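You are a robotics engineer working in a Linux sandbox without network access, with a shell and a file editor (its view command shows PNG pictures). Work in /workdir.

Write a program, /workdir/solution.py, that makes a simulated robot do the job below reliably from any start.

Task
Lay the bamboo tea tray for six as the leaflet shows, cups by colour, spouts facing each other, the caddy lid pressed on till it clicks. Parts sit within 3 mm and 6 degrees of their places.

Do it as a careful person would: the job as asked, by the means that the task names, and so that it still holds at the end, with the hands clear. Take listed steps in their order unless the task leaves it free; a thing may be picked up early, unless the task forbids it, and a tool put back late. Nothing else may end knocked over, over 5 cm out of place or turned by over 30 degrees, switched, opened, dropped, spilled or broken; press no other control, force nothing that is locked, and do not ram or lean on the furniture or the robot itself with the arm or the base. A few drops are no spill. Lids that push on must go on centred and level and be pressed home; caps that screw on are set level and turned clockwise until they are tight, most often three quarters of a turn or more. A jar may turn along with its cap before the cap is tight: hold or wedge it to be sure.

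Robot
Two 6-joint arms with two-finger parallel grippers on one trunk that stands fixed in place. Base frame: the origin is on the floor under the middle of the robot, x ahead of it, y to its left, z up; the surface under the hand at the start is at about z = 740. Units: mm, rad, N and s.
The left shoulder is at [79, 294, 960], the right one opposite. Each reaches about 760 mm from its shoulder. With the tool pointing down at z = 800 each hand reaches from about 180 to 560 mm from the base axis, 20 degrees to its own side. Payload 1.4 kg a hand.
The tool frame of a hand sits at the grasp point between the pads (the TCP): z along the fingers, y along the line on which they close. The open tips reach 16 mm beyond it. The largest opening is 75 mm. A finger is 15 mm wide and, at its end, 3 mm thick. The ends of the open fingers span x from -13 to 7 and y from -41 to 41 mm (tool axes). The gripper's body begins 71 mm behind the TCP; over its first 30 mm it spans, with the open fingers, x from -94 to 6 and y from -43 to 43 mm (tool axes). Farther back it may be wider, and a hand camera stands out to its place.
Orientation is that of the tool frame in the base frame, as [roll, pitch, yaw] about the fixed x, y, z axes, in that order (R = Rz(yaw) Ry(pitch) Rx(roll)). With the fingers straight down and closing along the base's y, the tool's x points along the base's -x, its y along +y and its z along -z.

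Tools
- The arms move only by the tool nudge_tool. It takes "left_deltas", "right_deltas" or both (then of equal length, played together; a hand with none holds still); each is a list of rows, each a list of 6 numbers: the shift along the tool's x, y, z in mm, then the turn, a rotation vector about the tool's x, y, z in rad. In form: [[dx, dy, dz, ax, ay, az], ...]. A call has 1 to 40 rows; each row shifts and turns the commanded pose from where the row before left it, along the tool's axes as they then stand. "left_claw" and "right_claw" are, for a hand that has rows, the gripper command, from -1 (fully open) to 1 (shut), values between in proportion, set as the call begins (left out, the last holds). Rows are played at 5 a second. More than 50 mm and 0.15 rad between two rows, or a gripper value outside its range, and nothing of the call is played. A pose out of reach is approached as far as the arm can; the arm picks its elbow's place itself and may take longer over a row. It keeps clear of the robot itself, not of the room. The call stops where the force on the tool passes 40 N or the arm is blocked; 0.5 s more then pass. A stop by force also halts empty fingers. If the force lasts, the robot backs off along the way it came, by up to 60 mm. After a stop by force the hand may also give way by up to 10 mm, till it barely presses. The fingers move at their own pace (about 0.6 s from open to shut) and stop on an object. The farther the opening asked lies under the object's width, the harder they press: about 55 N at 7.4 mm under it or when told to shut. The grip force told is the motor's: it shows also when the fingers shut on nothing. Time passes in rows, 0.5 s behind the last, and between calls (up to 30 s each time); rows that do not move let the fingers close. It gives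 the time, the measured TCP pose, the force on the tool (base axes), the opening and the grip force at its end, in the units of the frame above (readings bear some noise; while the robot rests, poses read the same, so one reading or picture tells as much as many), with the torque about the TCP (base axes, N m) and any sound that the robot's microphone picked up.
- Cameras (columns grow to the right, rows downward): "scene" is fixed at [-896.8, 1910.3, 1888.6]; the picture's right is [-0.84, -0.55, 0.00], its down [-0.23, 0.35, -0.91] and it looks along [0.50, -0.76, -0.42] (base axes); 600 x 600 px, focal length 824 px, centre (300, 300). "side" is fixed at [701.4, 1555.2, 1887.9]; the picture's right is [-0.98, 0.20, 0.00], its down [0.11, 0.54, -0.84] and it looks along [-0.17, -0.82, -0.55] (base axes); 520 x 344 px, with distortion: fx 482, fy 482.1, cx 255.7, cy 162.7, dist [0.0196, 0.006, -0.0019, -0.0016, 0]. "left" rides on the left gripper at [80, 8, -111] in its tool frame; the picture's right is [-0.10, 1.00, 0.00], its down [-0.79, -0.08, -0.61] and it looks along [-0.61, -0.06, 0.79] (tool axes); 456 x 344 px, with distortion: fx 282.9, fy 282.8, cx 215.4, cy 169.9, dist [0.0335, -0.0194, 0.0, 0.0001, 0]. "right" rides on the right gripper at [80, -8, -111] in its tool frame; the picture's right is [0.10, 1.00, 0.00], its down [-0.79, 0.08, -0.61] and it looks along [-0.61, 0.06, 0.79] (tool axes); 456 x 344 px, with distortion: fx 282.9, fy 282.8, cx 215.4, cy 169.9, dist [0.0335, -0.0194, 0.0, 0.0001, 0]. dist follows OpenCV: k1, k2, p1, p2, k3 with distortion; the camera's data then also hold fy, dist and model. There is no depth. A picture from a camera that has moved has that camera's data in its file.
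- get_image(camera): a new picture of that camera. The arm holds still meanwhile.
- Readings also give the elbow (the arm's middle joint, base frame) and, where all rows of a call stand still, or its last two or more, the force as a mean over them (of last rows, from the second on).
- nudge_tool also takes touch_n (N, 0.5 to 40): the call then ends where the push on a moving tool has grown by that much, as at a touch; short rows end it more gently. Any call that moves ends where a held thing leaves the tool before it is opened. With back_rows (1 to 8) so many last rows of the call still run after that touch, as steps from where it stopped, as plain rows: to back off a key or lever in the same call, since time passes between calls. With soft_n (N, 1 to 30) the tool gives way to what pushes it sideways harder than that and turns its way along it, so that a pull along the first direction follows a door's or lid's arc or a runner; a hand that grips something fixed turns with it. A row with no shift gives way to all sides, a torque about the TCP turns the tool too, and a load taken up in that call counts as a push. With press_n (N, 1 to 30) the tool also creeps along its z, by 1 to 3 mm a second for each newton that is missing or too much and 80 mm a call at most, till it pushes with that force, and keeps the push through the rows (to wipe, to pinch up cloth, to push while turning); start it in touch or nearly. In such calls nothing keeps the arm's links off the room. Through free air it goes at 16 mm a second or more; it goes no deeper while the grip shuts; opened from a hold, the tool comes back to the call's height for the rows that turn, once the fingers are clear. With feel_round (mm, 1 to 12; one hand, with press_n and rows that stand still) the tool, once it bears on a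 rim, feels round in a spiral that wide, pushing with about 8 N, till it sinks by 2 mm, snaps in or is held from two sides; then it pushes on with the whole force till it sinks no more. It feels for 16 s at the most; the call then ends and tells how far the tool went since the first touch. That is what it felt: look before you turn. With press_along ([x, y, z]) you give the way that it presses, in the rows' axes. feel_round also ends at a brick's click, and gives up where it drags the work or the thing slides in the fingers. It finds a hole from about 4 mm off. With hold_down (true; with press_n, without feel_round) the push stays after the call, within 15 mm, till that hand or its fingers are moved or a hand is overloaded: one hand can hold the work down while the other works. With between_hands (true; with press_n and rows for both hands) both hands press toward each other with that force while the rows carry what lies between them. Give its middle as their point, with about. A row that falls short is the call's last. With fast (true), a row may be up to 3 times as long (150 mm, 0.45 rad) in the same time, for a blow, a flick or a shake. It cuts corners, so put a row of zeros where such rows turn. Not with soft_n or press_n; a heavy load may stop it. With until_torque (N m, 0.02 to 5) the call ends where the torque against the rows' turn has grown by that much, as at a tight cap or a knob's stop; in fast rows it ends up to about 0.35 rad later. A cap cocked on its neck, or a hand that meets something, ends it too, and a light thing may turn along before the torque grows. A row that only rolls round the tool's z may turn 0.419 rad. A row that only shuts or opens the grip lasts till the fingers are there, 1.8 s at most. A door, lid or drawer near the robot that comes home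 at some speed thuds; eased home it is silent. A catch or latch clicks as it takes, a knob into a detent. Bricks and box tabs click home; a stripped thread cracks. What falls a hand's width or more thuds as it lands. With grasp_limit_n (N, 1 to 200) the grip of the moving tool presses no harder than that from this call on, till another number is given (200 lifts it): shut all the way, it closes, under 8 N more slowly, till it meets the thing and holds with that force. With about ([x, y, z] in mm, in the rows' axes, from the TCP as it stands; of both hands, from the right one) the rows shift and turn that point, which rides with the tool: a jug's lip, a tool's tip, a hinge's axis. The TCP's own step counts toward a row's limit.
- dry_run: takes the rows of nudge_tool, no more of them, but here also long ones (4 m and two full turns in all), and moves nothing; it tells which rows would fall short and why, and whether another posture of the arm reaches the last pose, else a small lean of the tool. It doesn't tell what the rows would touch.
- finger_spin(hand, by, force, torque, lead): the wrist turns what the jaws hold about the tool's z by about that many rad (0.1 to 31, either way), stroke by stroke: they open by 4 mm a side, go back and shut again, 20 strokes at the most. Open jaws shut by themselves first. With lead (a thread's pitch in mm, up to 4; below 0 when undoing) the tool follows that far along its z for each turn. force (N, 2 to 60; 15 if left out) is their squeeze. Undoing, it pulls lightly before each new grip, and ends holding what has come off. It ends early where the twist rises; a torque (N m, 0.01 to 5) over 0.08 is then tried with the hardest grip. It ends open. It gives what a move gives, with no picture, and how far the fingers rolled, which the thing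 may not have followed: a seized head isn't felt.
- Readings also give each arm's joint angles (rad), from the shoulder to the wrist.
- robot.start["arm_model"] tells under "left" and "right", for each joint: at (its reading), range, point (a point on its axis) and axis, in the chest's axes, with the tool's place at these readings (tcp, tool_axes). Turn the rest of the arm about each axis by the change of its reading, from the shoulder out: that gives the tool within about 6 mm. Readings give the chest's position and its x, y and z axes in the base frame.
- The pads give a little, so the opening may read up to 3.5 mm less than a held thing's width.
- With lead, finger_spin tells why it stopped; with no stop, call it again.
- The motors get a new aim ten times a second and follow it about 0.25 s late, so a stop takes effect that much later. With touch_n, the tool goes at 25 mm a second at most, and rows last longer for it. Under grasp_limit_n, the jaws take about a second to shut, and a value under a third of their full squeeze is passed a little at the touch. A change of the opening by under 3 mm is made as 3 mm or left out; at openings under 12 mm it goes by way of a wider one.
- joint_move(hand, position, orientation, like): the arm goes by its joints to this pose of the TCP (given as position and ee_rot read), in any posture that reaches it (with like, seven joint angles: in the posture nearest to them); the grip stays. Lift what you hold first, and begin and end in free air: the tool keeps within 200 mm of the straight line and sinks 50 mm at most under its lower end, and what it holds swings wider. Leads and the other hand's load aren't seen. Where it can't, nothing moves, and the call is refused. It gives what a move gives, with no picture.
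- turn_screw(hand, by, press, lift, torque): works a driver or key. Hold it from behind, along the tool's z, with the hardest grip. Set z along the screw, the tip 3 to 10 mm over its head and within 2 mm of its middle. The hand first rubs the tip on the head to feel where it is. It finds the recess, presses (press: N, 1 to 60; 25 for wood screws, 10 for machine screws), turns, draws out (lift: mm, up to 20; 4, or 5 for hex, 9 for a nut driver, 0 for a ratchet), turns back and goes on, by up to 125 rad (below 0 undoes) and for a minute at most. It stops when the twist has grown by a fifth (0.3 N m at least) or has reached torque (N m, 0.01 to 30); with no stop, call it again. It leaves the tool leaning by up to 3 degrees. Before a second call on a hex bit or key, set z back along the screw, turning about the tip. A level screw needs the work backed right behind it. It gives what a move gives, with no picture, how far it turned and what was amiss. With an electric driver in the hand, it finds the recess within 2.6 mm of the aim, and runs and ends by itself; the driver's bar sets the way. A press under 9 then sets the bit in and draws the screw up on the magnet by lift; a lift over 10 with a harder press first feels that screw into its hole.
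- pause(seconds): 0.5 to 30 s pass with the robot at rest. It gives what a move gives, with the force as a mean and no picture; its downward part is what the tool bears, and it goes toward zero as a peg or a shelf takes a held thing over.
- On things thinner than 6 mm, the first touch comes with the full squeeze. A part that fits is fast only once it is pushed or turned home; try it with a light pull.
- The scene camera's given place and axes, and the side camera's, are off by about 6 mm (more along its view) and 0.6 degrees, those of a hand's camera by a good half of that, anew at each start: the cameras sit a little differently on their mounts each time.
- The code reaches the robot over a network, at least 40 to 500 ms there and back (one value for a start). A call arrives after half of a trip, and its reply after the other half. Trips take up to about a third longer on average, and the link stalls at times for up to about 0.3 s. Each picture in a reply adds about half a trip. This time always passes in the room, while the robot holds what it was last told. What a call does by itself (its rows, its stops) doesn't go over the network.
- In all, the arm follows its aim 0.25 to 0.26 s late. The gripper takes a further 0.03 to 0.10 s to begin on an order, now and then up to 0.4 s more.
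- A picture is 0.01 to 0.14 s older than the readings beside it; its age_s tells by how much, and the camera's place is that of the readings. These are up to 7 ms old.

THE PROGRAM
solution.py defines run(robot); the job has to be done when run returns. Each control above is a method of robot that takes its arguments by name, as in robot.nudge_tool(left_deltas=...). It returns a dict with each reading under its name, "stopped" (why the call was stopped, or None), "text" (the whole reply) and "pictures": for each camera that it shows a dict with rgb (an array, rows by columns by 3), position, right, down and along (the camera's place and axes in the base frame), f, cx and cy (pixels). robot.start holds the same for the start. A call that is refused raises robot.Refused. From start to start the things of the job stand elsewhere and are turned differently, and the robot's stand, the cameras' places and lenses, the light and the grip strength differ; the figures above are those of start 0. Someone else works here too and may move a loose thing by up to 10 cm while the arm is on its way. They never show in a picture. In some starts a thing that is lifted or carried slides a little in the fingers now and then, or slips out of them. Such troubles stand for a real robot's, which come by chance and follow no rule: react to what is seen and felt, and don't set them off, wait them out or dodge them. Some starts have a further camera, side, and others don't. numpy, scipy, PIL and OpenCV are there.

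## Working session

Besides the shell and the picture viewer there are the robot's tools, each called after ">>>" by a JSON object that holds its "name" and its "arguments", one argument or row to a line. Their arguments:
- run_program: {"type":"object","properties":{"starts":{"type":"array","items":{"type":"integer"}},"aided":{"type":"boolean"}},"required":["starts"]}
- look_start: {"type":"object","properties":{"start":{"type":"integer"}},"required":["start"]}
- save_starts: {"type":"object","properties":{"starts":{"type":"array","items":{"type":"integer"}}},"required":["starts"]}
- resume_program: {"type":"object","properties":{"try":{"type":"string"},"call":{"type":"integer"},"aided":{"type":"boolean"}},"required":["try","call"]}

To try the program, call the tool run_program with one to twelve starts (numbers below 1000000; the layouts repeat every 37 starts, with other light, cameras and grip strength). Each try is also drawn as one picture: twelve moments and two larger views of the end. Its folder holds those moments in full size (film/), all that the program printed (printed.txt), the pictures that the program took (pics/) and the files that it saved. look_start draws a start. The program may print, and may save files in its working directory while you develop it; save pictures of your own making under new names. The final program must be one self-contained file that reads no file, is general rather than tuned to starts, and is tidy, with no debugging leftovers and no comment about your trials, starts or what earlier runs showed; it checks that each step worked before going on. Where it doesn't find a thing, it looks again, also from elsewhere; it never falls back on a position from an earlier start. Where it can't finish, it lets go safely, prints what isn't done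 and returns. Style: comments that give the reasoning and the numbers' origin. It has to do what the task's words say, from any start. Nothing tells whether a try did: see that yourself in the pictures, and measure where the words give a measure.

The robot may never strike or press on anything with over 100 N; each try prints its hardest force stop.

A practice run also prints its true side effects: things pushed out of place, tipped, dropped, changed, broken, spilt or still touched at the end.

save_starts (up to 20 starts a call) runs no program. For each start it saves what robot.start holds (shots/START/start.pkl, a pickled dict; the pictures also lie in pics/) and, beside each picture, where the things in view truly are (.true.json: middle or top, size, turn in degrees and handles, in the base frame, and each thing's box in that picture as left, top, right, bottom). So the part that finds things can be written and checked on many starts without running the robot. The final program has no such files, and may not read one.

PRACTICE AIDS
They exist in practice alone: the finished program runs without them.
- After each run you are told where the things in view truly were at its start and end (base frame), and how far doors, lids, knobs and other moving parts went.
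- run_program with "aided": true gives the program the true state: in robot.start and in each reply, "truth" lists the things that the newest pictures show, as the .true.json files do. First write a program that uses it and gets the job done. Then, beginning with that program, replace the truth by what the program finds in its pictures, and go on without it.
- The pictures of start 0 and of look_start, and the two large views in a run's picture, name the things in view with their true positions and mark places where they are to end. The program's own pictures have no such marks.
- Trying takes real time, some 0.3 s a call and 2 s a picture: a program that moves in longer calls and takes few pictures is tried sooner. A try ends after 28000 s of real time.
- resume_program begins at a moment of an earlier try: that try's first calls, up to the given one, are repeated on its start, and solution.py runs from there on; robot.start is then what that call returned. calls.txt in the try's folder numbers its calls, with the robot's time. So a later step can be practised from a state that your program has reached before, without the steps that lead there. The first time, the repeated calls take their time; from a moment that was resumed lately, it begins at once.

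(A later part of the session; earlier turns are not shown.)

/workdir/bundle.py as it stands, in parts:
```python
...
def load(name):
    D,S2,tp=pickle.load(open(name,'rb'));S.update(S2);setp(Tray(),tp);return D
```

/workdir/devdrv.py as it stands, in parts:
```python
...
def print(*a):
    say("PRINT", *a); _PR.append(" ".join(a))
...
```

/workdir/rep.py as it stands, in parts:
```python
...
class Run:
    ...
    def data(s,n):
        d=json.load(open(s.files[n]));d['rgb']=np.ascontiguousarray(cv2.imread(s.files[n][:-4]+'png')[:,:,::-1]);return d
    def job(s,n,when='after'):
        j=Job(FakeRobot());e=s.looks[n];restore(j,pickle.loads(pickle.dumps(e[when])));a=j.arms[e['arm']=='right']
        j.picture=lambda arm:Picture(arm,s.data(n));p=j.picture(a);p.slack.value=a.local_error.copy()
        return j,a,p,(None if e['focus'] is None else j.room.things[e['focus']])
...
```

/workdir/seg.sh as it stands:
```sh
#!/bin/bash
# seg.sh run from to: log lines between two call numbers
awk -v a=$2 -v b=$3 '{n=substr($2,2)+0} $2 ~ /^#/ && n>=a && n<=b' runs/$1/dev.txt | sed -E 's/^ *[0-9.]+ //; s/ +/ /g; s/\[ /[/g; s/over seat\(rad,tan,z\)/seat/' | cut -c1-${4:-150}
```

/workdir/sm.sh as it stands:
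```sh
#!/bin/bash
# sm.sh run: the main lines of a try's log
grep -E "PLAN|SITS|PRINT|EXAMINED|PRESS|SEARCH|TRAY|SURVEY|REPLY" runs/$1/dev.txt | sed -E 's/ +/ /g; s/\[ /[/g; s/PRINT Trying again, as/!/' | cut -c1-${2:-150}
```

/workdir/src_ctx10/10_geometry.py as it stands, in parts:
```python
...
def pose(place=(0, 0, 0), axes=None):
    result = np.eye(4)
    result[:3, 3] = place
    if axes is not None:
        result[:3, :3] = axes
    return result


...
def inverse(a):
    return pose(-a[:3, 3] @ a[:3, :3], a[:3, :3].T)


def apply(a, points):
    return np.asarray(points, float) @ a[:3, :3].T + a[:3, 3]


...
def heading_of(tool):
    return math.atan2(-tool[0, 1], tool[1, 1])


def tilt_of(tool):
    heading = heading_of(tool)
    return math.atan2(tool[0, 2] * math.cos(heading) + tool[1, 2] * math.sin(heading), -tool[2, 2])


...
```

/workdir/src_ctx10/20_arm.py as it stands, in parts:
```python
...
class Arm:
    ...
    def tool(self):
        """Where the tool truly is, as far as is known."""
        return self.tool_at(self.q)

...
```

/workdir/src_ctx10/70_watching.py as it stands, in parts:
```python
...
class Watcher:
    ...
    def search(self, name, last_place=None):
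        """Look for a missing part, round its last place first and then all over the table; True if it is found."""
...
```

```bash
cd /workdir && cat rep.py | head -40; sed -n 1,60p src/30_shapes.py | head -5; grep -n "class Tray" -A22 src/30_shapes.py; grep -n "class Fingers" -A40 src/30_shapes.py
```

```text
# development: rebuild a job's state at a logged look
from lib import *
_src=open('/workdir/devdrv.py').read();exec(_src[_src.index('def snap(j)'):_src.index('def _wrap(')]);_T={'n':0,'t':0}
class Run:
    def __init__(s,name):
        s.dir=glob.glob(f'/workdir/runs/{name}')[0];s.L=pickle.load(open(s.dir+'/log.pkl','rb'))
        s.looks={e['after']['n']:e for e in s.L if e['kind']=='look' and 'after' in e}
        calls=[int(l.split()[0]) for l in open(s.dir+'/calls.txt') if 'get_image' in l]
        fs=sorted((f for f in glob.glob(s.dir+'/pics/*.json') if '/000_' not in f and 'true' not in f),key=lambda f:int(os.path.basename(f).split('_')[0]))
        s.files=dict(zip(calls,fs))
    def data(s,n):
        d=json.load(open(s.files[n]));d['rgb']=np.ascontiguousarray(cv2.imread(s.files[n][:-4]+'png')[:,:,::-1]);return d
    def job(s,n,when='after'):
        j=Job(FakeRobot());e=s.looks[n];restore(j,pickle.loads(pickle.dumps(e[when])));a=j.arms[e['arm']=='right']
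        j.picture=lambda arm:Picture(arm,s.data(n));p=j.picture(a);p.slack.value=a.local_error.copy()
        return j,a,p,(None if e['focus'] is None else j.room.things[e['focus']])
    def show(s,n,k=1.0,**kw):
        j,a,p,f=s.job(n);im=draw(p,j.room.things,j.room.things,k=k,**kw);cv2.putText(im,str(n),(4,14),0,.5,(255,255,0),1);return im
# ---------------------------------------------------------------------------
# Shapes. Each tells which of its edges an eye can see (points and directions,
# in its own frame) and which points it hides from that eye.
# ---------------------------------------------------------------------------

138:class Tray:
139-    """The tray; x runs to the leaflet's right and y to its far side.
140-
141-    Its edges are signed: the brighter side lies to the left of their direction."""
142-
143-    signed = True
144-    HALF = np.array([150.0, 138.0])
145-    RIM_WIDTH, RIM, DECK, FLOOR, SKIRT = 6.1, 24.9, 22.0, 16.2, 17.7
146-    # (x, y, radius) of the recesses: pot, pitcher, caddy, then the stands' middle and near row.
147-    RECESSES = np.array([(-84, 82, 22.45), (30, 82, 19.45), (115, 102, 22.45),
148-                         (-92, -15, 18.45), (0, -15, 18.45), (92, -15, 18.45),
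149-                         (-92, -97, 18.45), (0, -97, 18.45), (92, -97, 18.45)])
150-    HOLDER = (118.0, 44.0)
151-    middle, ball = UP * 12, 205.0
152-
153-    def hides(self, points, eye):
154-        share = (self.RIM - points[:, 2:]) / (eye[2] - points[:, 2:])
155-        through = (points + share * (eye - points))[:, :2]
156-        return (points[:, 2] < self.FLOOR - 4) & (np.abs(through) < self.HALF).all(1)
157-
158-    def edges(self, eye, spacing):
159-        pieces = []
160-        for normal in circle(4).round():
180:class Fingers:
181-    """The black fingers as the hand's camera sees them, measured in its pictures.
182-
183-    Rows are (x, y, z) in the tool frame, y counted from a finger's inner face."""
184-
185-    signed = True
186-    BACK = np.array([(5.91, 2.87, 14), (5.81, 4.16, 7), (6.02, 5.3, 0), (5.07, 6.88, -6),
187-                     (7.78, 8.66, -20), (6.05, 17.08, -35), (6.71, 20.06, -44), (6, 24, -59)])
188-    FRONT = np.array([(-10.44, 0, 10), (-17.73, 0, 2), (-23.41, 0, -7), (-35.64, 1.19, -18),
189-                      (-45.68, 1.73, -30), (-60.46, 3.51, -42), (-94, 0, -58)])
190-    TIP = np.array([(5, 0, 16.6), (5, 2.4, 16.6)])
191-
192-    def __init__(self, width):
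193-        self.width = width
194-
195-    def placed(self, points, side):
196-        return (points + [0, self.width / 2, 0]) * [1, side, 1]
197-
198-    def edges(self, eye, spacing):
199-        pieces = []
200-        for side in (1, -1):
201-            pieces.append(strokes(self.placed(self.BACK[:-1], side)[::side], 4.0))
202-            pieces.append(strokes(self.placed(self.TIP, side)[::side], 1.0))
203-            if self.width > 30:
204-                pieces.append(strokes(self.placed(self.FRONT[:-1], side)[::-side], 4.0))
205-        return np.vstack([p for p, _ in pieces]), np.vstack([d for _, d in pieces])
206-
207-    def balls(self):
208-        """Spheres (x, y, z, radius) that cover both fingers."""
209-        balls = []
210-        for z in (15, 10, 3, -6, -17, -30, -44, -58):
211-            thickness = np.interp(-z, -self.BACK[:, 2], self.BACK[:, 1])
212-            front, radius = np.interp(-z, [-16, *-self.FRONT[:, 2]], [-5, *self.FRONT[:, 0]]), thickness / 2
213-            count = 2 + int((6 - front) / max(8, thickness))
214-            for share in np.linspace(0, 1, count):
215-                size = max(1.5, radius * (1 - 0.6 * share))  # the fingers thin out toward their front edge
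216-                balls += [(6 - size + share * (front - 6 + 2 * size), side * (self.width / 2 + size), z, size)
217-                          for side in (1, -1)]
218-        # Each finger is mounted on a plate as long as the gripper's body.
219-        balls += [(x, side * (self.width / 2 + 15), -64, 12) for x in range(-84, 0, 16) for side in (1, -1)]
220-        return np.array(balls)
```

```bash
cd /workdir && ./seg.sh 026_start6 378 394 135 | grep -v "step err"; ./seg.sh 026_start6 440 530 135 | grep -E "PLAN|lower|SITS|PRINT|grip" | head -30
```

```text
#378 look tool[0.1 -0.2 -0.4] held[0. -0. -0.][0. -0. 0.] sup 132/161 | seat[0.6 -0.1 3.5] lean 0.3 tray 89/146 
#382 lower 3.4
#383 look tool[-0.2 -0.1 0.1] held[0.2 -0. -0.2][-0. 0.1 0. ] sup 140/160 | seat[-0.5 -0.3 -3.8] lean 0.2 tray 79/130 
#384 grip 67 -> 67.1 force [0.3 0.5 1.1]
#385 move 7 sh 0.69 steer err [0.6 0. 0.5] turn 1
#386 look tool[0.4 0.5 -0.2] focus[-0.3 0. -1.9] sup 136/165 tray 122/165 
#386 SITS stand True [0.2 -0.5 -0.1] nominal 0.6 lean 0.0 hops 4 dips 1
#386 PLAN stand [557.2 -478.7 740.2] right cost 0.6 tilt 0.30 
#387 move 26 sh 1.04 steer err [1.4 1.7 -0.1] turn 8
#388 look tool[-0.3 -0.9 -0.7] focus[0.1 0. 0.1] sup 143/167 tray 0/0 
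#389 move 12 sh 1.08 hop err [0. 2.6 1.1] turn 6
#390 move 11 sh 1.08 hop err [1. 0.8 1.3] turn 6
#392 lower 0.1
#393 grip 0 -> 55.1 force [0.6 0.6 0.7]
#394 move 7 sh 1.05 steer err [-0.2 -0.6 -2.3] turn 9
#444 lower 4.7
#452 lower 7.0
#459 lower 4.6
#467 lower 6.6
#477 lower 7.7
#483 lower 7.5
#486 PRINT Trying again, as the stand does not go into its seat.
#486 PLAN stand [444.6 -205.6 813.5] held right cost 1.5 tilt -0.30 via [340. 100. 740.] lean 0.00 
#494 lower 2.8
#495 grip 66 -> 66.7 force [-0.4 0.3 0.8]
#497 PLAN stand [339.7 98.7 740. ] right cost 0.5 tilt 0.20 
#502 lower 0.3
#503 grip 0 -> 54.3 force [0.4 0.4 0.5]
#518 lower 3.8
#520 grip 66 -> 65.9 force [0.2 0.7 1.4]
#522 SITS stand True [0.6 -0.4 0.1] nominal 0.7 lean 0.0 hops 3 dips 1
#522 PLAN stand [477.3 133.4 740.6] left cost 0.4 tilt 0.10 
#528 lower 0.7
#529 grip 0 -> 54.1 force [-1.7 1.3 1.8]
```

```bash
cd /workdir && cat > g5.py <<'E'
import re,sys,glob,numpy as np
R=[]
for f in sorted(glob.glob('runs/%s_start*/dev.txt'%sys.argv[1])):
    L=open(f).read().split('\n');name=None
    for i,l in enumerate(L):
        m=re.search(r'PLAN ([a-z ]+?) \[',l)
        if m and 'held' not in l and 'tilt' in l: name=m.group(1);tilt=float(re.search(r'tilt (\S+)',l).group(1));first=None
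        m=re.search(r'  lower (\S+)',l)
        if m and first is None: first=float(m.group(1))
        m=re.search(r'over seat\(rad,tan,z\)\[(.*?)\] lean (\S+)',l)
        if m: z=float(m.group(1).split()[2])
        if 'SITS' in l: R.append((name,tilt,first,z,int(l.split()[-1])))
for n in dict.fromkeys(r[0] for r in R):
    a=np.array([r[1:] for r in R if r[0]==n])
    print(n,len(a),'grasp dz %.1f±%.1f'%(a[:,1].mean(),a[:,1].std()),'let go z %.1f±%.1f max %.1f'%(a[:,2].mean(),a[:,2].std(),a[:,2].max()),'dips %.2f'%a[:,3].mean())
a=np.array([r[1:] for r in R if r[0]=='stand'])
for t in np.unique(a[:,0]): print(t,[(x[1],x[2]) for x in a[a[:,0]==t].tolist()])
E
python3 g5.py 026
```

```text
teapot 8 grasp dz 0.0±0.4 let go z -5.7±0.3 max -5.1 dips 1.38
infuser 7 grasp dz -0.1±0.4 let go z -35.6±1.9 max -31.5 dips 1.57
teapot lid 7 grasp dz 0.1±0.5 let go z -5.9±0.2 max -5.6 dips 1.57
pitcher 8 grasp dz 0.1±0.4 let go z -5.7±0.4 max -5.0 dips 1.00
strainer 7 grasp dz -0.0±0.5 let go z -8.5±0.5 max -7.6 dips 1.00
caddy 8 grasp dz -0.5±0.8 let go z -5.5±0.4 max -4.6 dips 1.62
caddy lid 8 grasp dz -0.2±0.5 let go z -7.3±0.6 max -6.2 dips 2.62
brush 8 grasp dz -0.1±0.6 let go z -16.7±3.2 max -10.9 dips 2.00
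stand 48 grasp dz -0.1±0.6 let go z -5.2±0.9 max -3.3 dips 1.10
green cup 16 grasp dz 0.2±0.6 let go z -4.2±0.6 max -3.4 dips 1.06
white cup 16 grasp dz 0.0±0.6 let go z -3.2±0.4 max -2.7 dips 1.25
blue cup 16 grasp dz -0.2±0.5 let go z -3.9±0.7 max -2.8 dips 1.00
-0.15 [(0.0, -5.7)]
0.0 [(-0.1, -6.1)]
0.1 [(-0.3, -5.8), (0.7, -5.7), (-0.0, -5.9), (0.2, -5.7), (-0.3, -5.8), (-2.4, -3.6), (0.4, -5.3), (-0.2, -5.3), (-0.4, -5.7), (0.2, -6.2), (0.7, -3.8), (0.4, -5.9), (0.7, -5.8), (-0.1, -6.0), (0.4, -4.0), (-0.2, -5.9), (-0.4, -5.9), (-0.3, -4.0), (0.1, -5.4), (0.6, -5.8), (0.5, -6.0), (-0.2, -6.1), (-0.3, -6.0)]
0.2 [(-0.5, -4.9), (-0.9, -3.5), (0.6, -5.7), (-0.5, -6.0), (-0.9, -5.9), (-0.2, -5.3), (-1.6, -4.9), (0.3, -5.8), (0.2, -5.8), (0.0, -5.4), (0.1, -3.8), (0.3, -3.9), (0.1, -4.9), (-0.7, -3.6), (0.3, -5.9), (0.4, -6.0), (-0.5, -5.6), (-0.4, -5.0)]
0.3 [(0.0, -5.3), (-0.3, -3.7)]
0.4 [(-0.4, -3.3)]
0.7 [(0.3, -4.6), (0.2, -3.4)]
```

```bash
cd /workdir && cat >> g5.py <<'E'
print(np.array([r[3] for r in R if r[0]=='stand']).reshape(-1,6))
E
python3 g5.py 026 | tail -8; cat > g6.py <<'E'
from rep import *
r=Run('026_start6');ims=[]
for n in (383,429):
    j,a,p,f=r.job(n);im=r.data(n)['rgb'];ims.append(cv2.resize(im[140:344,90:350],None,fx=2.2,fy=2.2,interpolation=cv2.INTER_CUBIC))
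    T=j.room.tray.pose();t=inverse(T)@a.tool();print(n,t[:3,3],np.degrees(heading_of(t)),tilt_of(t),[apply(t,[x,s*29,16.6]).round(1) for s in(1,-1) for x in (-5,5)])
cv2.imwrite('v/a.png',np.hstack(ims)[:,:,::-1])
E
rm -f v/a.png; python3 g6.py
```

```text
[[-4.9 -3.5 -3.3 -5.8 -5.7 -5.9]
 [-5.7 -6.  -5.9 -5.7 -5.8 -3.6]
 [-5.3 -5.3 -4.6 -5.3 -5.7 -6.2]
 [-4.9 -5.8 -5.8 -3.8 -5.9 -6.1]
 [-5.4 -3.8 -3.9 -5.8 -6.  -4. ]
 [-4.9 -3.6 -3.4 -5.9 -5.9 -4. ]
 [-5.3 -5.9 -6.  -5.4 -5.7 -5.8]
 [-5.6 -5.  -3.7 -6.  -6.1 -6. ]]
383 [  0.66 -21.45  39.62] 90.1815987743143 0.19747760135616327 [array([-28.6, -13.4,  24.8]), array([-28.6, -23.2,  22.8]), array([ 29.4, -13.2,  23.9]), array([ 29.4, -23. ,  21.9])]
429 [ 89.91 -22.52  39.48] 75.01586484287512 0.19241220360729644 [array([64.1, -7.2, 23.9]), array([ 61.6, -16.7,  22. ]), array([120.1, -22.2,  24.4]), array([117.6, -31.7,  22.5])]
```

View /workdir/v/a.png

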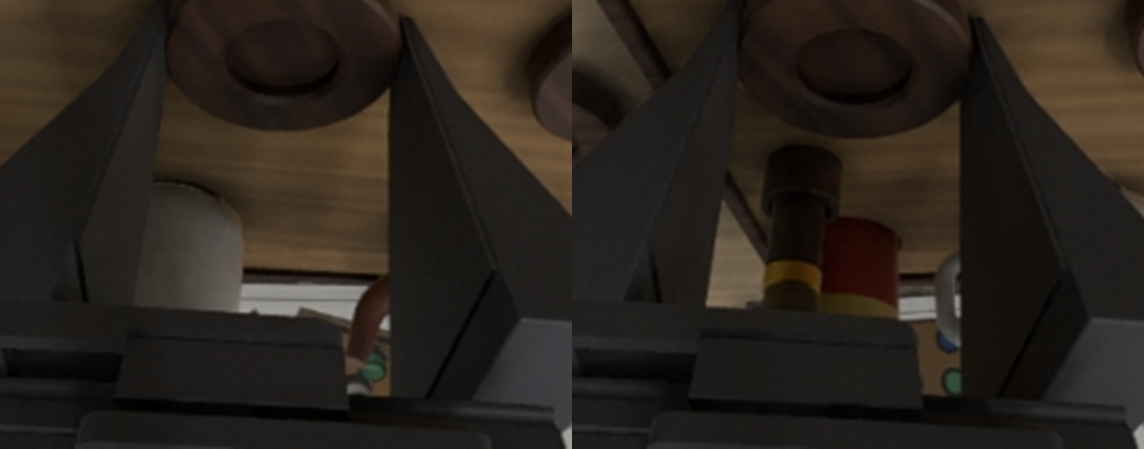

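```bash
cd /workdir && cat g2.py c6.py lib.py | head -80; ./sm.sh 026_start4 120 | sed -n 1,45p
```

```text
from rep import *
r=Run('026_start4')
j,a,p,f=r.job(100);room=j.room
def pics(ns):
    P=[]
    for n in ns:
        d=r.looks[n]['after']['arms'][a.name=='right'];a.q=d['q'];a.width=d['width'];p=Picture(a,r.data(n));p.slack.value=d['local'].copy();P.append(p)
    return P
P=pics([96,98,100]);kind=KINDS['infuser']
print(sightings(P,'infuser',room,(370,630,80,340)))
ims=[]
for _,pt in sightings(P,'infuser',room,(370,630,80,340))[:1]+[(0,np.array([483,220,762.]))]:
    res=[]
    for g in resting_poses(kind,pt,room):
        t=Thing('infuser',kind.shape,g,ANY_WAY);fit(P,[t],[t.error],COARSE,room.things)
        f,tot=support(P,t,room.things);res.append((merit(f,tot),f/max(tot,1),np.degrees(lean_of(g)),np.degrees(lean_of(t.pose())),apply(t.pose(),t.shape.middle),t))
    res.sort(key=lambda x:-x[0])
    for x in res[:4]:print(np.round(x[:4],2),x[4])
    t=res[0][5]
    ims+=[draw(p,[t],room.things,around=t,size=300) for p in P]
sheet(ims,3)
from rep import *
def replay(run,k,show=False):
    r=Run(run);E=[i for i,e in enumerate(r.L) if e['kind']=='examine'];i=E[k];e=r.L[i]
    ns=[]
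    for x in r.L[i+1:i+4]:
        if x['kind']=='look' and 'after' in x: ns.append(x['after']['n'])
        else: break
    j,a,p,f=r.job(ns[-1]);P=[]
    for n in ns:
        d=r.looks[n]['after']['arms'][r.looks[n]['arm']=='right'];a.q,a.width=d['q'],d['width'];p=Picture(a,r.data(n));p.slack.value=d['local'].copy();P.append(p)
    j.room.things=[t for t in j.room.things if not(t.name==e['name'] and np.allclose(t.pose(),e['pose'],atol=2.5))]
    return j,P,Thing(e['name'],KINDS[e['name']].shape,e['pose'],LET_GO),ns
if __name__=='__main__':
    ims=[]
    for k in (0,2,3):
        j,P,t,ns=replay('019_start2',k);x,y=t.pose()[:2,3]
        print(t.name,ns,[(round(float(s),2),p) for s,p in sightings(P,t.name,j.room,(x-130,x+130,y-130,y+130))[:3]])
        t0=time.time();ok=locate(P,t,j.room);print(ok,t.pose()[:3,3],lean_of(t.pose()),'sup',borne_out(P,t,j.room.things),'col',colour_share(P,t,j.room.things),time.time()-t0)
        ims+=[draw(p,[t],j.room.things+[t],around=t,w=150 if k else 90,size=300) for p in P]
    sheet(ims,3)
# development: load src/*.py into one namespace, plus drawing helpers
import glob,pickle,json,time,os,sys
for _f in sorted(glob.glob('/workdir/src/*.py')): exec(compile(open(_f).read(),_f,'exec'))
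np.set_printoptions(precision=2,suppress=True,linewidth=190)
class FakeRobot:
    def __init__(s): s.start=pickle.load(open('/workdir/shots/0/start.pkl','rb'))
def mkarms():
    r=FakeRobot();return {h:Arm(r,h) for h in('left','right')}
def told_q(a,d):
    u,_,vt=np.linalg.svd(np.array([d['right'],d['down'],d['along']]).T)
    return a.joints(pose(d['position'],u@vt)@inverse(a.told_mount))
def load_survey(path):
    L=pickle.load(open(path,'rb'));arms=mkarms();P=[]
    for l in L:
        a=arms[l['h']];a.width=l['w']
        if 'q' in l: a.q=l['q']-np.eye(6)[0]*(BACKLASH*np.sign(l['lead'][0]) if '/008' in path else 0)
        else: a.q=told_q(a,l['pic'])
        p=Picture(a,l['pic']);p.log=l;P.append(p)
    return arms,P
def truth(s):
    seen={}
    for f in glob.glob(f'/workdir/shots/{s%37}/pics/*.true.json'):
        for t in json.load(open(f))['things']: seen[(t['name'],tuple(t['centre']))]=t
    return list(seen.values())
def draw(p,things,scene=(),k=1,around=None,w=110,gamma=.75,size=None,mask=False):
    rgb=p.rgb
    if mask: rgb=np.where(p.free[...,None]>0,rgb,rgb//2+np.array([0,0,60],'u1'))
    if around is not None:
        tool=p.tool();c=apply(inverse(p.camera())@around.pose(tool),around.shape.middle);x,y=p.project(c)
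        w=w or 2.15*around.shape.ball*283/c[2]
        k=(size/w) if size else k
        M=np.array([[-k,0,k*(x+w/2)],[0,-k,k*(y+w/2)]]);sh=(size or int(w*k),)*2
    else:
        H,W=rgb.shape[:2];M=np.array([[-k,0,k*(W-1)],[0,-k,k*(H-1)]],float);sh=(int(W*k),int(H*k))
    im=cv2.warpAffine((255*(rgb/255.)**gamma).astype('u1'),M,sh,flags=cv2.INTER_CUBIC)
    for t in things:
        _,px,_=p.outline(t,scene)
        for u in px@M[:,:2].T+M[:,2]:
            if np.all(abs(u)<3000): cv2.circle(im,tuple(np.round(u*8).astype(int).tolist()),7,(0,255,255),-1,cv2.LINE_AA,3)
 76.8 #41 SURVEY True ({}, array([460. , 6.1]), -94)
 76.8 #41 PLAN teapot [368.7 409.7 739.8] left cost 1.2 tilt 0.40 
 162.3 #76 SITS teapot True [-0.1 0.1 0.1] nominal 0.2 lean 0.4 yaw 0.0 hops 5 dips 2
 162.3 #76 PLAN infuser [455. 303.6 740.1] left cost 1.0 tilt 0.40 
 185.5 #85 REPLY stopped in row 13 (left hand): the held thing left the tool; the commanded pose is now the measured one
 186.4 #86 ! the infuser slipped out of the fingers.
 198.0 #92 EXAMINED infuser False [535.9 163. 740.1] -> [535.9 163. 740.1] lean 0
 198.0 #92 SEARCH infuser [535.9 163. 740.1]
 221.5 #100 EXAMINED infuser False [497. 211. 740.] -> [497. 211. 740.] lean 0
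 244.0 #106 EXAMINED infuser False [617. 223. 740.] -> [481.9 340.2 746.4] lean 26
 265.2 #112 EXAMINED infuser False [653. 223. 740.] -> [687.4 120.4 790.6] lean 139
 289.9 #117 EXAMINED infuser False [686. -221. 740.] -> [806. -261.5 747.5] lean 23
 316.1 #124 EXAMINED infuser True [602. 64. 762.] -> [491.2 219. 786.5] lean 142
 316.1 #124 SEARCHED True {}
 316.1 #124 PLAN infuser [491.2 219. 786.5] left cost 14.7 tilt -0.20 RIGHTING
 327.2 #126 ! the infuser is not where it was.
 342.9 #132 EXAMINED infuser False [491.2 219. 786.5] -> [584.8 165.7 751. ] lean 35
 342.9 #132 SEARCH infuser [491.2 219. 786.5]
 374.6 #140 EXAMINED infuser False [491. 214. 740.] -> [491. 214. 740.] lean 0
 401.6 #146 EXAMINED infuser False [674. 226. 740.] -> [679.2 189. 755.2] lean 54
 424.0 #152 EXAMINED infuser False [629. 25. 740.] -> [629. 25. 740.] lean 0
 445.8 #158 EXAMINED infuser False [635. 229. 740.] -> [686.5 113.3 790.6] lean 141
 473.2 #165 EXAMINED infuser False [656. -2. 740.] -> [693.6 126.5 784.3] lean 139
 505.8 #174 EXAMINED infuser False [626. 166. 740.] -> [518.3 262.4 793.1] lean 136
 531.2 #181 EXAMINED infuser False [674. -134. 740.] -> [703.7 -23.1 787. ] lean 138
 553.9 #187 EXAMINED infuser False [650. -101. 740.] -> [699.1 -25.2 781. ] lean 138
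 584.5 #196 EXAMINED infuser False [671. 91. 740.] -> [671. 91. 740.] lean 0
 639.1 #217 EXAMINED infuser False [689. -224. 740.] -> [821.1 -257.1 741.8] lean 24
 660.0 #223 EXAMINED infuser False [254. -383. 740.] -> [190.2 -415.5 765.4] lean 90
 695.5 #233 EXAMINED infuser False [653. -263. 740.] -> [703. -144.9 782.6] lean 133
 713.1 #237 EXAMINED infuser True [827. -302. 740.] -> [707.5 -400.7 752.1] lean 56
 713.1 #237 SEARCHED True {}
 713.1 #237 PLAN infuser [707.5 -400.7 752.1] left cost inf tilt -0.80 RIGHTING
 713.1 #237 PLAN pitcher [716.9 -261.2 740.1] right cost 5.9 tilt 0.78 via [407.2 55.3 761.9] lean 0.00 
 729.4 #242 ! a finger has met something.
 736.7 #246 EXAMINED pitcher True [716.6 -261.3 739.8] -> [716.3 -261.3 740. ] lean 0
 736.7 #246 PLAN pitcher [716.3 -261.3 740. ] right cost 7.4 tilt 0.78 via [401.2 -36. 762. ] lean 0.00 
 771.0 #261 ! something is in the way of the pitcher.
 771.0 #261 PLAN pitcher [401.2 -38. 809.4] held right cost 4.3 tilt -0.30 via [482.6 -41.3 762. ] lean 0.00 
 787.9 #271 PLAN pitcher [484.2 -41.3 762. ] right cost 2.1 tilt 0.40 
 842.9 #301 SITS pitcher True [-0. -0.6 -0.2] nominal 0.6 lean 0.4 yaw 0.5 hops 3 dips 1
 842.9 #301 PLAN strainer [290.1 -405.5 739.9] right cost 1.5 tilt 0.40 
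 851.2 #303 ! the green cup is not where it was.
 866.0 #309 EXAMINED green cup True [414. -394.1 739.9] -> [415.2 -394.7 740. ] lean 0
 866.0 #309 PLAN strainer [293.2 -406.3 740. ] right cost 1.4 tilt 0.40 
```

```bash
cd /workdir && cat src/40_seeing.py
```

```text
# ---------------------------------------------------------------------------
# Seeing: poses and the arms' errors are fitted to the edges in the pictures.
# ---------------------------------------------------------------------------

def small(error):
    return pose(error[:3], rot(error[3:]))


class Thing:
    """Something with a shape and a pose.

    `rest` is counted from the tool while a `hand` holds it, from the `tray` while it rides on that."""

    def __init__(self, name, shape, rest=None, spread=(1,) * 6, hand=None, tray=None):
        self.name, self.shape, self.hand, self.tray = name, shape, hand, tray
        self.doubted = False  # a picture did not show it where it was
        self.false_alarms = 0
        self.put(rest, spread)

    def put(self, rest, spread):
        self.rest, self.error = rest, Unknown(spread)

    def pose(self, tool=None):
        own = self.rest @ small(self.error.value)
        if self.hand:
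            return (self.hand.tool() if tool is None else tool) @ own
        return self.tray.pose() @ own if self.tray else own

    def move(self, there, spread, hand=None, tray=None):
        """Note that it is at this pose of the base frame, and with what it moves from now on."""
        self.hand, self.tray = hand, tray
        self.put(inverse(hand.tool() if hand else tray.pose() if tray else np.eye(4)) @ there, spread)


class Picture:
    """A hand camera's picture, with the joint readings at which it was taken."""

    BODY_ROW = 255  # from this row on the gripper's body is in the way
    # What the calibration leaves unexplained: errors of the joints, and a shift.
    SLACK = np.array([0.0025, 0.0015, 0.0015, 0.002, 0.003, 0.003, 0.1, 0.1, 0.1])

    def __init__(self, arm, data):
        self.arm, self.rgb = arm, data["rgb"]
        self.smooth = cv2.GaussianBlur(self.rgb.astype(np.float32), (0, 0), 0.7)
        self.focal, self.centre = np.array([data["f"], data["fy"]]), np.array([data["cx"], data["cy"]])
        self.distortion = data["dist"][:2]
        self.q = arm.q
        self.slack = Unknown(self.SLACK)
        self.fingers = Thing("fingers", Fingers(arm.width), np.eye(4), hand=arm)
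        self.mask()

    def tool(self):
        return self.arm.tool_at(self.q, self.slack.value)

    def camera(self):
        return self.tool() @ self.arm.mount()

    def project(self, points):
        """Pixels of points given in the camera's frame."""
        flat = points[..., :2] / np.maximum(points[..., 2:], 1.0)
        square = np.minimum((flat * flat).sum(-1, keepdims=True), 1.5)
        return flat * (1 + square * (self.distortion[0] + square * self.distortion[1])) * self.focal + self.centre

    def mask(self):
        """Mark the pixels that show the room rather than the hand, the robot's platform or the picture's border."""
        self.free = np.zeros(self.rgb.shape[:2], np.uint8)
        self.free[3:self.BODY_ROW, 3:-3] = 1
        rows, columns = np.indices(self.free.shape)
        # The platform lies on one side of the plane through the eye and its front edge.
        camera = self.camera()
        x, y, z = np.cross(PLATFORM - camera[:3, 3], [0, 1, 0]) @ camera[:3, :3]
        self.free[x * (columns - self.centre[0]) / self.focal[0] + y * (rows - self.centre[1]) / self.focal[1] + z < 0] = 0
        for slab in self.fingers.shape.slabs():
            pixels = self.project(apply(inverse(self.arm.mount()), slab))
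            cv2.fillConvexPoly(self.free, cv2.convexHull(pixels.round().astype(np.int32)), 0)
        self.free = cv2.erode(self.free, np.ones((5, 5), np.uint8))

    def shows(self, pixels):
        rows, columns = self.free.shape
        at = np.clip(np.rint(pixels), 0, [columns - 1, rows - 1]).astype(int)
        return self.free[at[..., 1], at[..., 0]] > 0

    def colours(self, pixels, image=None):
        pixels = pixels.astype(np.float32)
        return cv2.remap(self.smooth if image is None else image, pixels[..., 0], pixels[..., 1],
                         cv2.INTER_CUBIC, borderMode=cv2.BORDER_REPLICATE)

    def from_above(self, xs, ys, height):
        """The pixels of a level grid at this height, where it is in view, and how far away."""
        view = inverse(self.camera()).astype(np.float32)
        seen = (xs[:, None, None] * view[:3, 0] + ys[None, :, None] * view[:3, 1]
                + np.float32(height) * view[:3, 2] + view[:3, 3])
        pixels = self.project(seen)
        return pixels, self.shows(pixels) & (seen[..., 2] > 30), np.linalg.norm(seen, axis=2)

    def tints(self):
        """For each colour in COLOURS, how likely each pixel is of it."""
        light = np.log(cv2.pyrDown(self.rgb).astype(np.float32) + 12) - self.arm.table_colour
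        shade = np.stack([light[..., 0] - light[..., 1], light[..., 2] - light[..., 1], light.mean(2)], -1)
        odds = {name: (1 + (((shade - np.float32(mean)) / np.float32(spread)) ** 2).sum(2) / 6) ** -4.5
                / math.prod(spread) for name, (mean, spread) in COLOURS.items()}
        total = sum(odds.values()) + 1.0  # one more share stands for any other colour
        return {name: share / total for name, share in odds.items()}

    def tint(self, colour, pixels):
        return self.colours(pixels.reshape(-1, pixels.shape[-2], 2) / 2, self.tints[colour]).reshape(pixels.shape[:-1])

    def unhidden(self, points, others, tool):
        """Which of these points (camera frame) have none of the other things in front of them."""
        view = inverse(tool @ self.arm.mount())
        clear = np.ones(len(points), bool)
        lengths = np.linalg.norm(points, axis=1)
        for other in others:
            there = view @ other.pose(tool)
            middle = apply(there, other.shape.middle)
            along = np.minimum(points @ middle / lengths, lengths)
            near = clear & (middle @ middle - along * (2 * points @ middle / lengths - along) < other.shape.ball ** 2)
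            if near.any():
                back = inverse(there)
                clear[near] = ~other.shape.hides(apply(back, points[near]), back[:3, 3])
        return clear

    def outline(self, thing, scene=()):
        """The thing's visible edge points in its own frame, their pixels and the edges' normals there."""
        tool = self.tool()
        there = inverse(tool @ self.arm.mount()) @ thing.pose(tool)
        eye = inverse(there)[:3, 3]
        if thing is not self.fingers:
            x, y, z = apply(there, thing.shape.middle)
            if z < -thing.shape.ball or max(abs(x) - 0.87 * z, -y - 0.61 * z, y - 0.33 * z) > 1.4 * thing.shape.ball:
                return np.zeros((0, 3)), np.zeros((0, 2)), np.zeros((0, 2))
        points, directions = thing.shape.edges(eye, max(2.0, np.linalg.norm(eye) / 80))
        seen = apply(there, points)
        pixels = self.project(seen)
        along = self.project(seen + 0.5 * directions @ there[:3, :3].T) - pixels
        normals = along[:, ::-1] * [1, -1] / (np.linalg.norm(along, axis=1)[:, None] + 1e-9)
        keep = seen[:, 2] > 30
        if thing is not self.fingers:
            keep &= self.shows(pixels)
            keep[keep] = self.unhidden(seen[keep], [other for other in scene if other is not thing], tool)
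        return points[keep], pixels[keep], normals[keep]

    def edges_near(self, pixels, normals, reach, signed):
        """Offset along each normal to the best edge within `reach` pixels, and its contrast."""
        pitch = 0.5 if reach < 8 else 1.0
        steps = np.arange(-reach - 2, reach + 2.01, pitch)
        spots = pixels[:, None] + steps[:, None] * normals[:, None]
        beside = 1.2 * normals[:, None, ::-1] * [1, -1]
        colours = (self.colours(spots - beside) + self.colours(spots) + self.colours(spots + beside)) / 3
        slope = (colours[:, 2:] - colours[:, :-2]) / (2 * pitch)
        light = slope.mean(2)
        # Changes of hue count more than those of brightness, which shadows cause too.
        strength = light if signed else np.sqrt(light ** 2 + 3 * ((slope - light[..., None]) ** 2).mean(2))
        level = colours[:, 1:-1].mean(2) + 25
        steps, rows = steps[1:-1], np.arange(len(pixels))
        inner = strength[:, 1:-1]
        peaks = (inner >= strength[:, 2:]) & (inner > strength[:, :-2]) & (inner > 0)
        merit = np.sqrt(np.abs(inner) / level[:, 1:-1]) * np.exp(-0.7 * (steps[1:-1] / reach) ** 2) * peaks
        best = merit.argmax(1) + 1
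        before, top, after = strength[rows, best - 1], strength[rows, best], strength[rows, best + 1]
        offsets = steps[best] + pitch * np.clip(0.5 * (before - after) / (before - 2 * top + after - 1e-9), -1, 1)
        return offsets, np.where(peaks.any(1), top / level[rows, best], 0.0)

    def match(self, thing, scene, reach):
        """Edge points of a thing with their offsets from the picture's edges and their weights."""
        points, pixels, normals = self.outline(thing, scene)
        if not len(points):
            return points, normals, np.zeros(0), np.zeros(0)
        offsets, contrast = self.edges_near(pixels, normals, reach, thing.shape.signed)
        weights = contrast ** 2 / (contrast ** 2 + 0.03 ** 2)  # the table's grain stays under 0.03
        if thing is not self.fingers:
            weights *= self.shows(pixels + offsets[:, None] * normals)
        return points, normals, offsets, weights

    def bears_out(self, thing, scene):
        """The pixels of the thing's outline, and for each a share from 0 to 1 of an edge right on it."""
        points, _, offsets, weights = self.match(thing, scene, 2.5)
        pixels = self.project(apply(inverse(self.camera()) @ thing.pose(self.tool()), points))
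        return pixels, weights * np.exp(-0.5 * (offsets / 0.9) ** 2)

    def camera_motions(self, unknowns):
        """How the camera moves, in its own frame, for each component of these unknowns."""
        back, motions = inverse(self.camera()), {}
        for unknown in (self.arm.mount_error, self.arm.joint_error, self.slack):
            if unknown in unknowns:
                columns = []
                for i, value in enumerate(unknown.value):
                    unknown.value[i] = value + 1e-5
                    step = back @ self.camera()
                    unknown.value[i] = value
                    columns.append(np.concatenate([step[:3, 3], turn_of(step[:3, :3])]) / 1e-5)
                motions[unknown] = np.array(columns).T
        return motions


def fit(pictures, things, unknowns, reaches, scene=(), fingers=False):
    """Adjust the unknowns until the things' edges lie on those in the pictures.

    One robust Gauss-Newton step is made for each search reach (pixels).
    Returns each unknown's standard deviations."""
    ends = np.cumsum([len(unknown.value) for unknown in unknowns])
    slots = {unknown: slice(end - len(unknown.value), end) for unknown, end in zip(unknowns, ends)}
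    for reach in reaches:
        scale = max(0.5, reach / 4)
        stiffness = np.concatenate([unknown.spread for unknown in unknowns]) ** -2.0
        normal = np.diag(stiffness)
        pull = stiffness * np.concatenate([unknown.mean - unknown.value for unknown in unknowns])
        for picture in pictures:
            tool, motions = picture.tool(), None
            view = inverse(tool @ picture.arm.mount())
            for thing in list(things) + [picture.fingers] * fingers:
                points, normals, offsets, weights = picture.match(thing, scene, reach)
                if len(points) < 4:
                    continue
                motions = picture.camera_motions(slots) if motions is None else motions
                seen = apply(view @ thing.pose(tool), points)
                slope = normals * picture.focal / seen[:, 2:]
                slope = np.column_stack([slope, -(slope * seen[:, :2]).sum(1) / seen[:, 2]])
                by_camera = -np.hstack([slope, np.cross(seen, slope)])
                blocks = {unknown: by_camera @ motion for unknown, motion in motions.items()
                          if thing.hand is None or unknown is picture.arm.mount_error}
                for moved in (thing, thing.tray):
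                    if moved and moved.error in slots:
                        there = view @ moved.pose(tool)
                        along = slope @ there[:3, :3]
                        turned = np.cross(apply(inverse(there), seen), along)
                        blocks[moved.error] = np.hstack([along @ rot(moved.error.value[3:]).T, turned])
                weights = weights / (1 + (offsets / scale) ** 2) ** 2 / (1.5 * scale) ** 2
                for one, a in blocks.items():
                    pull[slots[one]] += a.T @ (weights * offsets)
                    for other, b in blocks.items():
                        normal[slots[one], slots[other]] += (a.T * weights) @ b
        step = np.linalg.solve(normal, pull)
        for unknown in unknowns:
            unknown.value += step[slots[unknown]]
    deviations = np.sqrt(np.diag(np.linalg.inv(normal)))
    return {unknown: deviations[slots[unknown]] for unknown in unknowns}


def support(pictures, thing, scene=()):
    """How many of the thing's edge points have an edge on them, and how many are in view."""
    borne = [picture.bears_out(thing, scene)[1] for picture in pictures]
    return sum(shares.sum() for shares in borne), sum(len(shares) for shares in borne)
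```

```bash
cd /workdir && for d in runs/0{19,20,26}_start*; do echo "$d $(grep -c SITS $d/dev.txt) sits; $(grep -E 'slipped out' $d/dev.txt | awk '{print $2,$8,$9}' | tr '\n' ' ')"; done; python3 - <<'E'
import json,glob
f=glob.glob('/workdir/shots/4/pics/*scene.true.json')[0];d=json.load(open(f));print(len(d['things']),d['things'][0], [t['name'] for t in d['things']][13:])
E
```

```text
runs/019_start0 20 sits; 
runs/019_start1 18 sits; 
runs/019_start2 20 sits; 
runs/019_start3 20 sits; 
runs/020_start10 5 sits; 
runs/020_start11 0 sits; 
runs/020_start4 3 sits; #139 pitcher slipped 
runs/020_start5 20 sits; 
runs/020_start6 3 sits; 
runs/020_start7 5 sits; 
runs/020_start8 0 sits; 
runs/020_start9 0 sits; 
runs/026_start10 20 sits; 
runs/026_start11 20 sits; 
runs/026_start4 18 sits; #86 infuser slipped 
runs/026_start5 20 sits; 
runs/026_start6 20 sits; 
runs/026_start7 20 sits; 
runs/026_start8 19 sits; 
runs/026_start9 20 sits; 
16 {'name': 'bamboo tea tray', 'centre': [460.0, 6.0, 759.0], 'size': [300.0, 276.0, 38.0], 'yaw': -94.0, 'tilt': 0, 'foot_top_z': [740.0, 778.0], 'box': [241, 287, 367, 348]} ['clay teapot', 'tea infuser', 'teapot lid']
```

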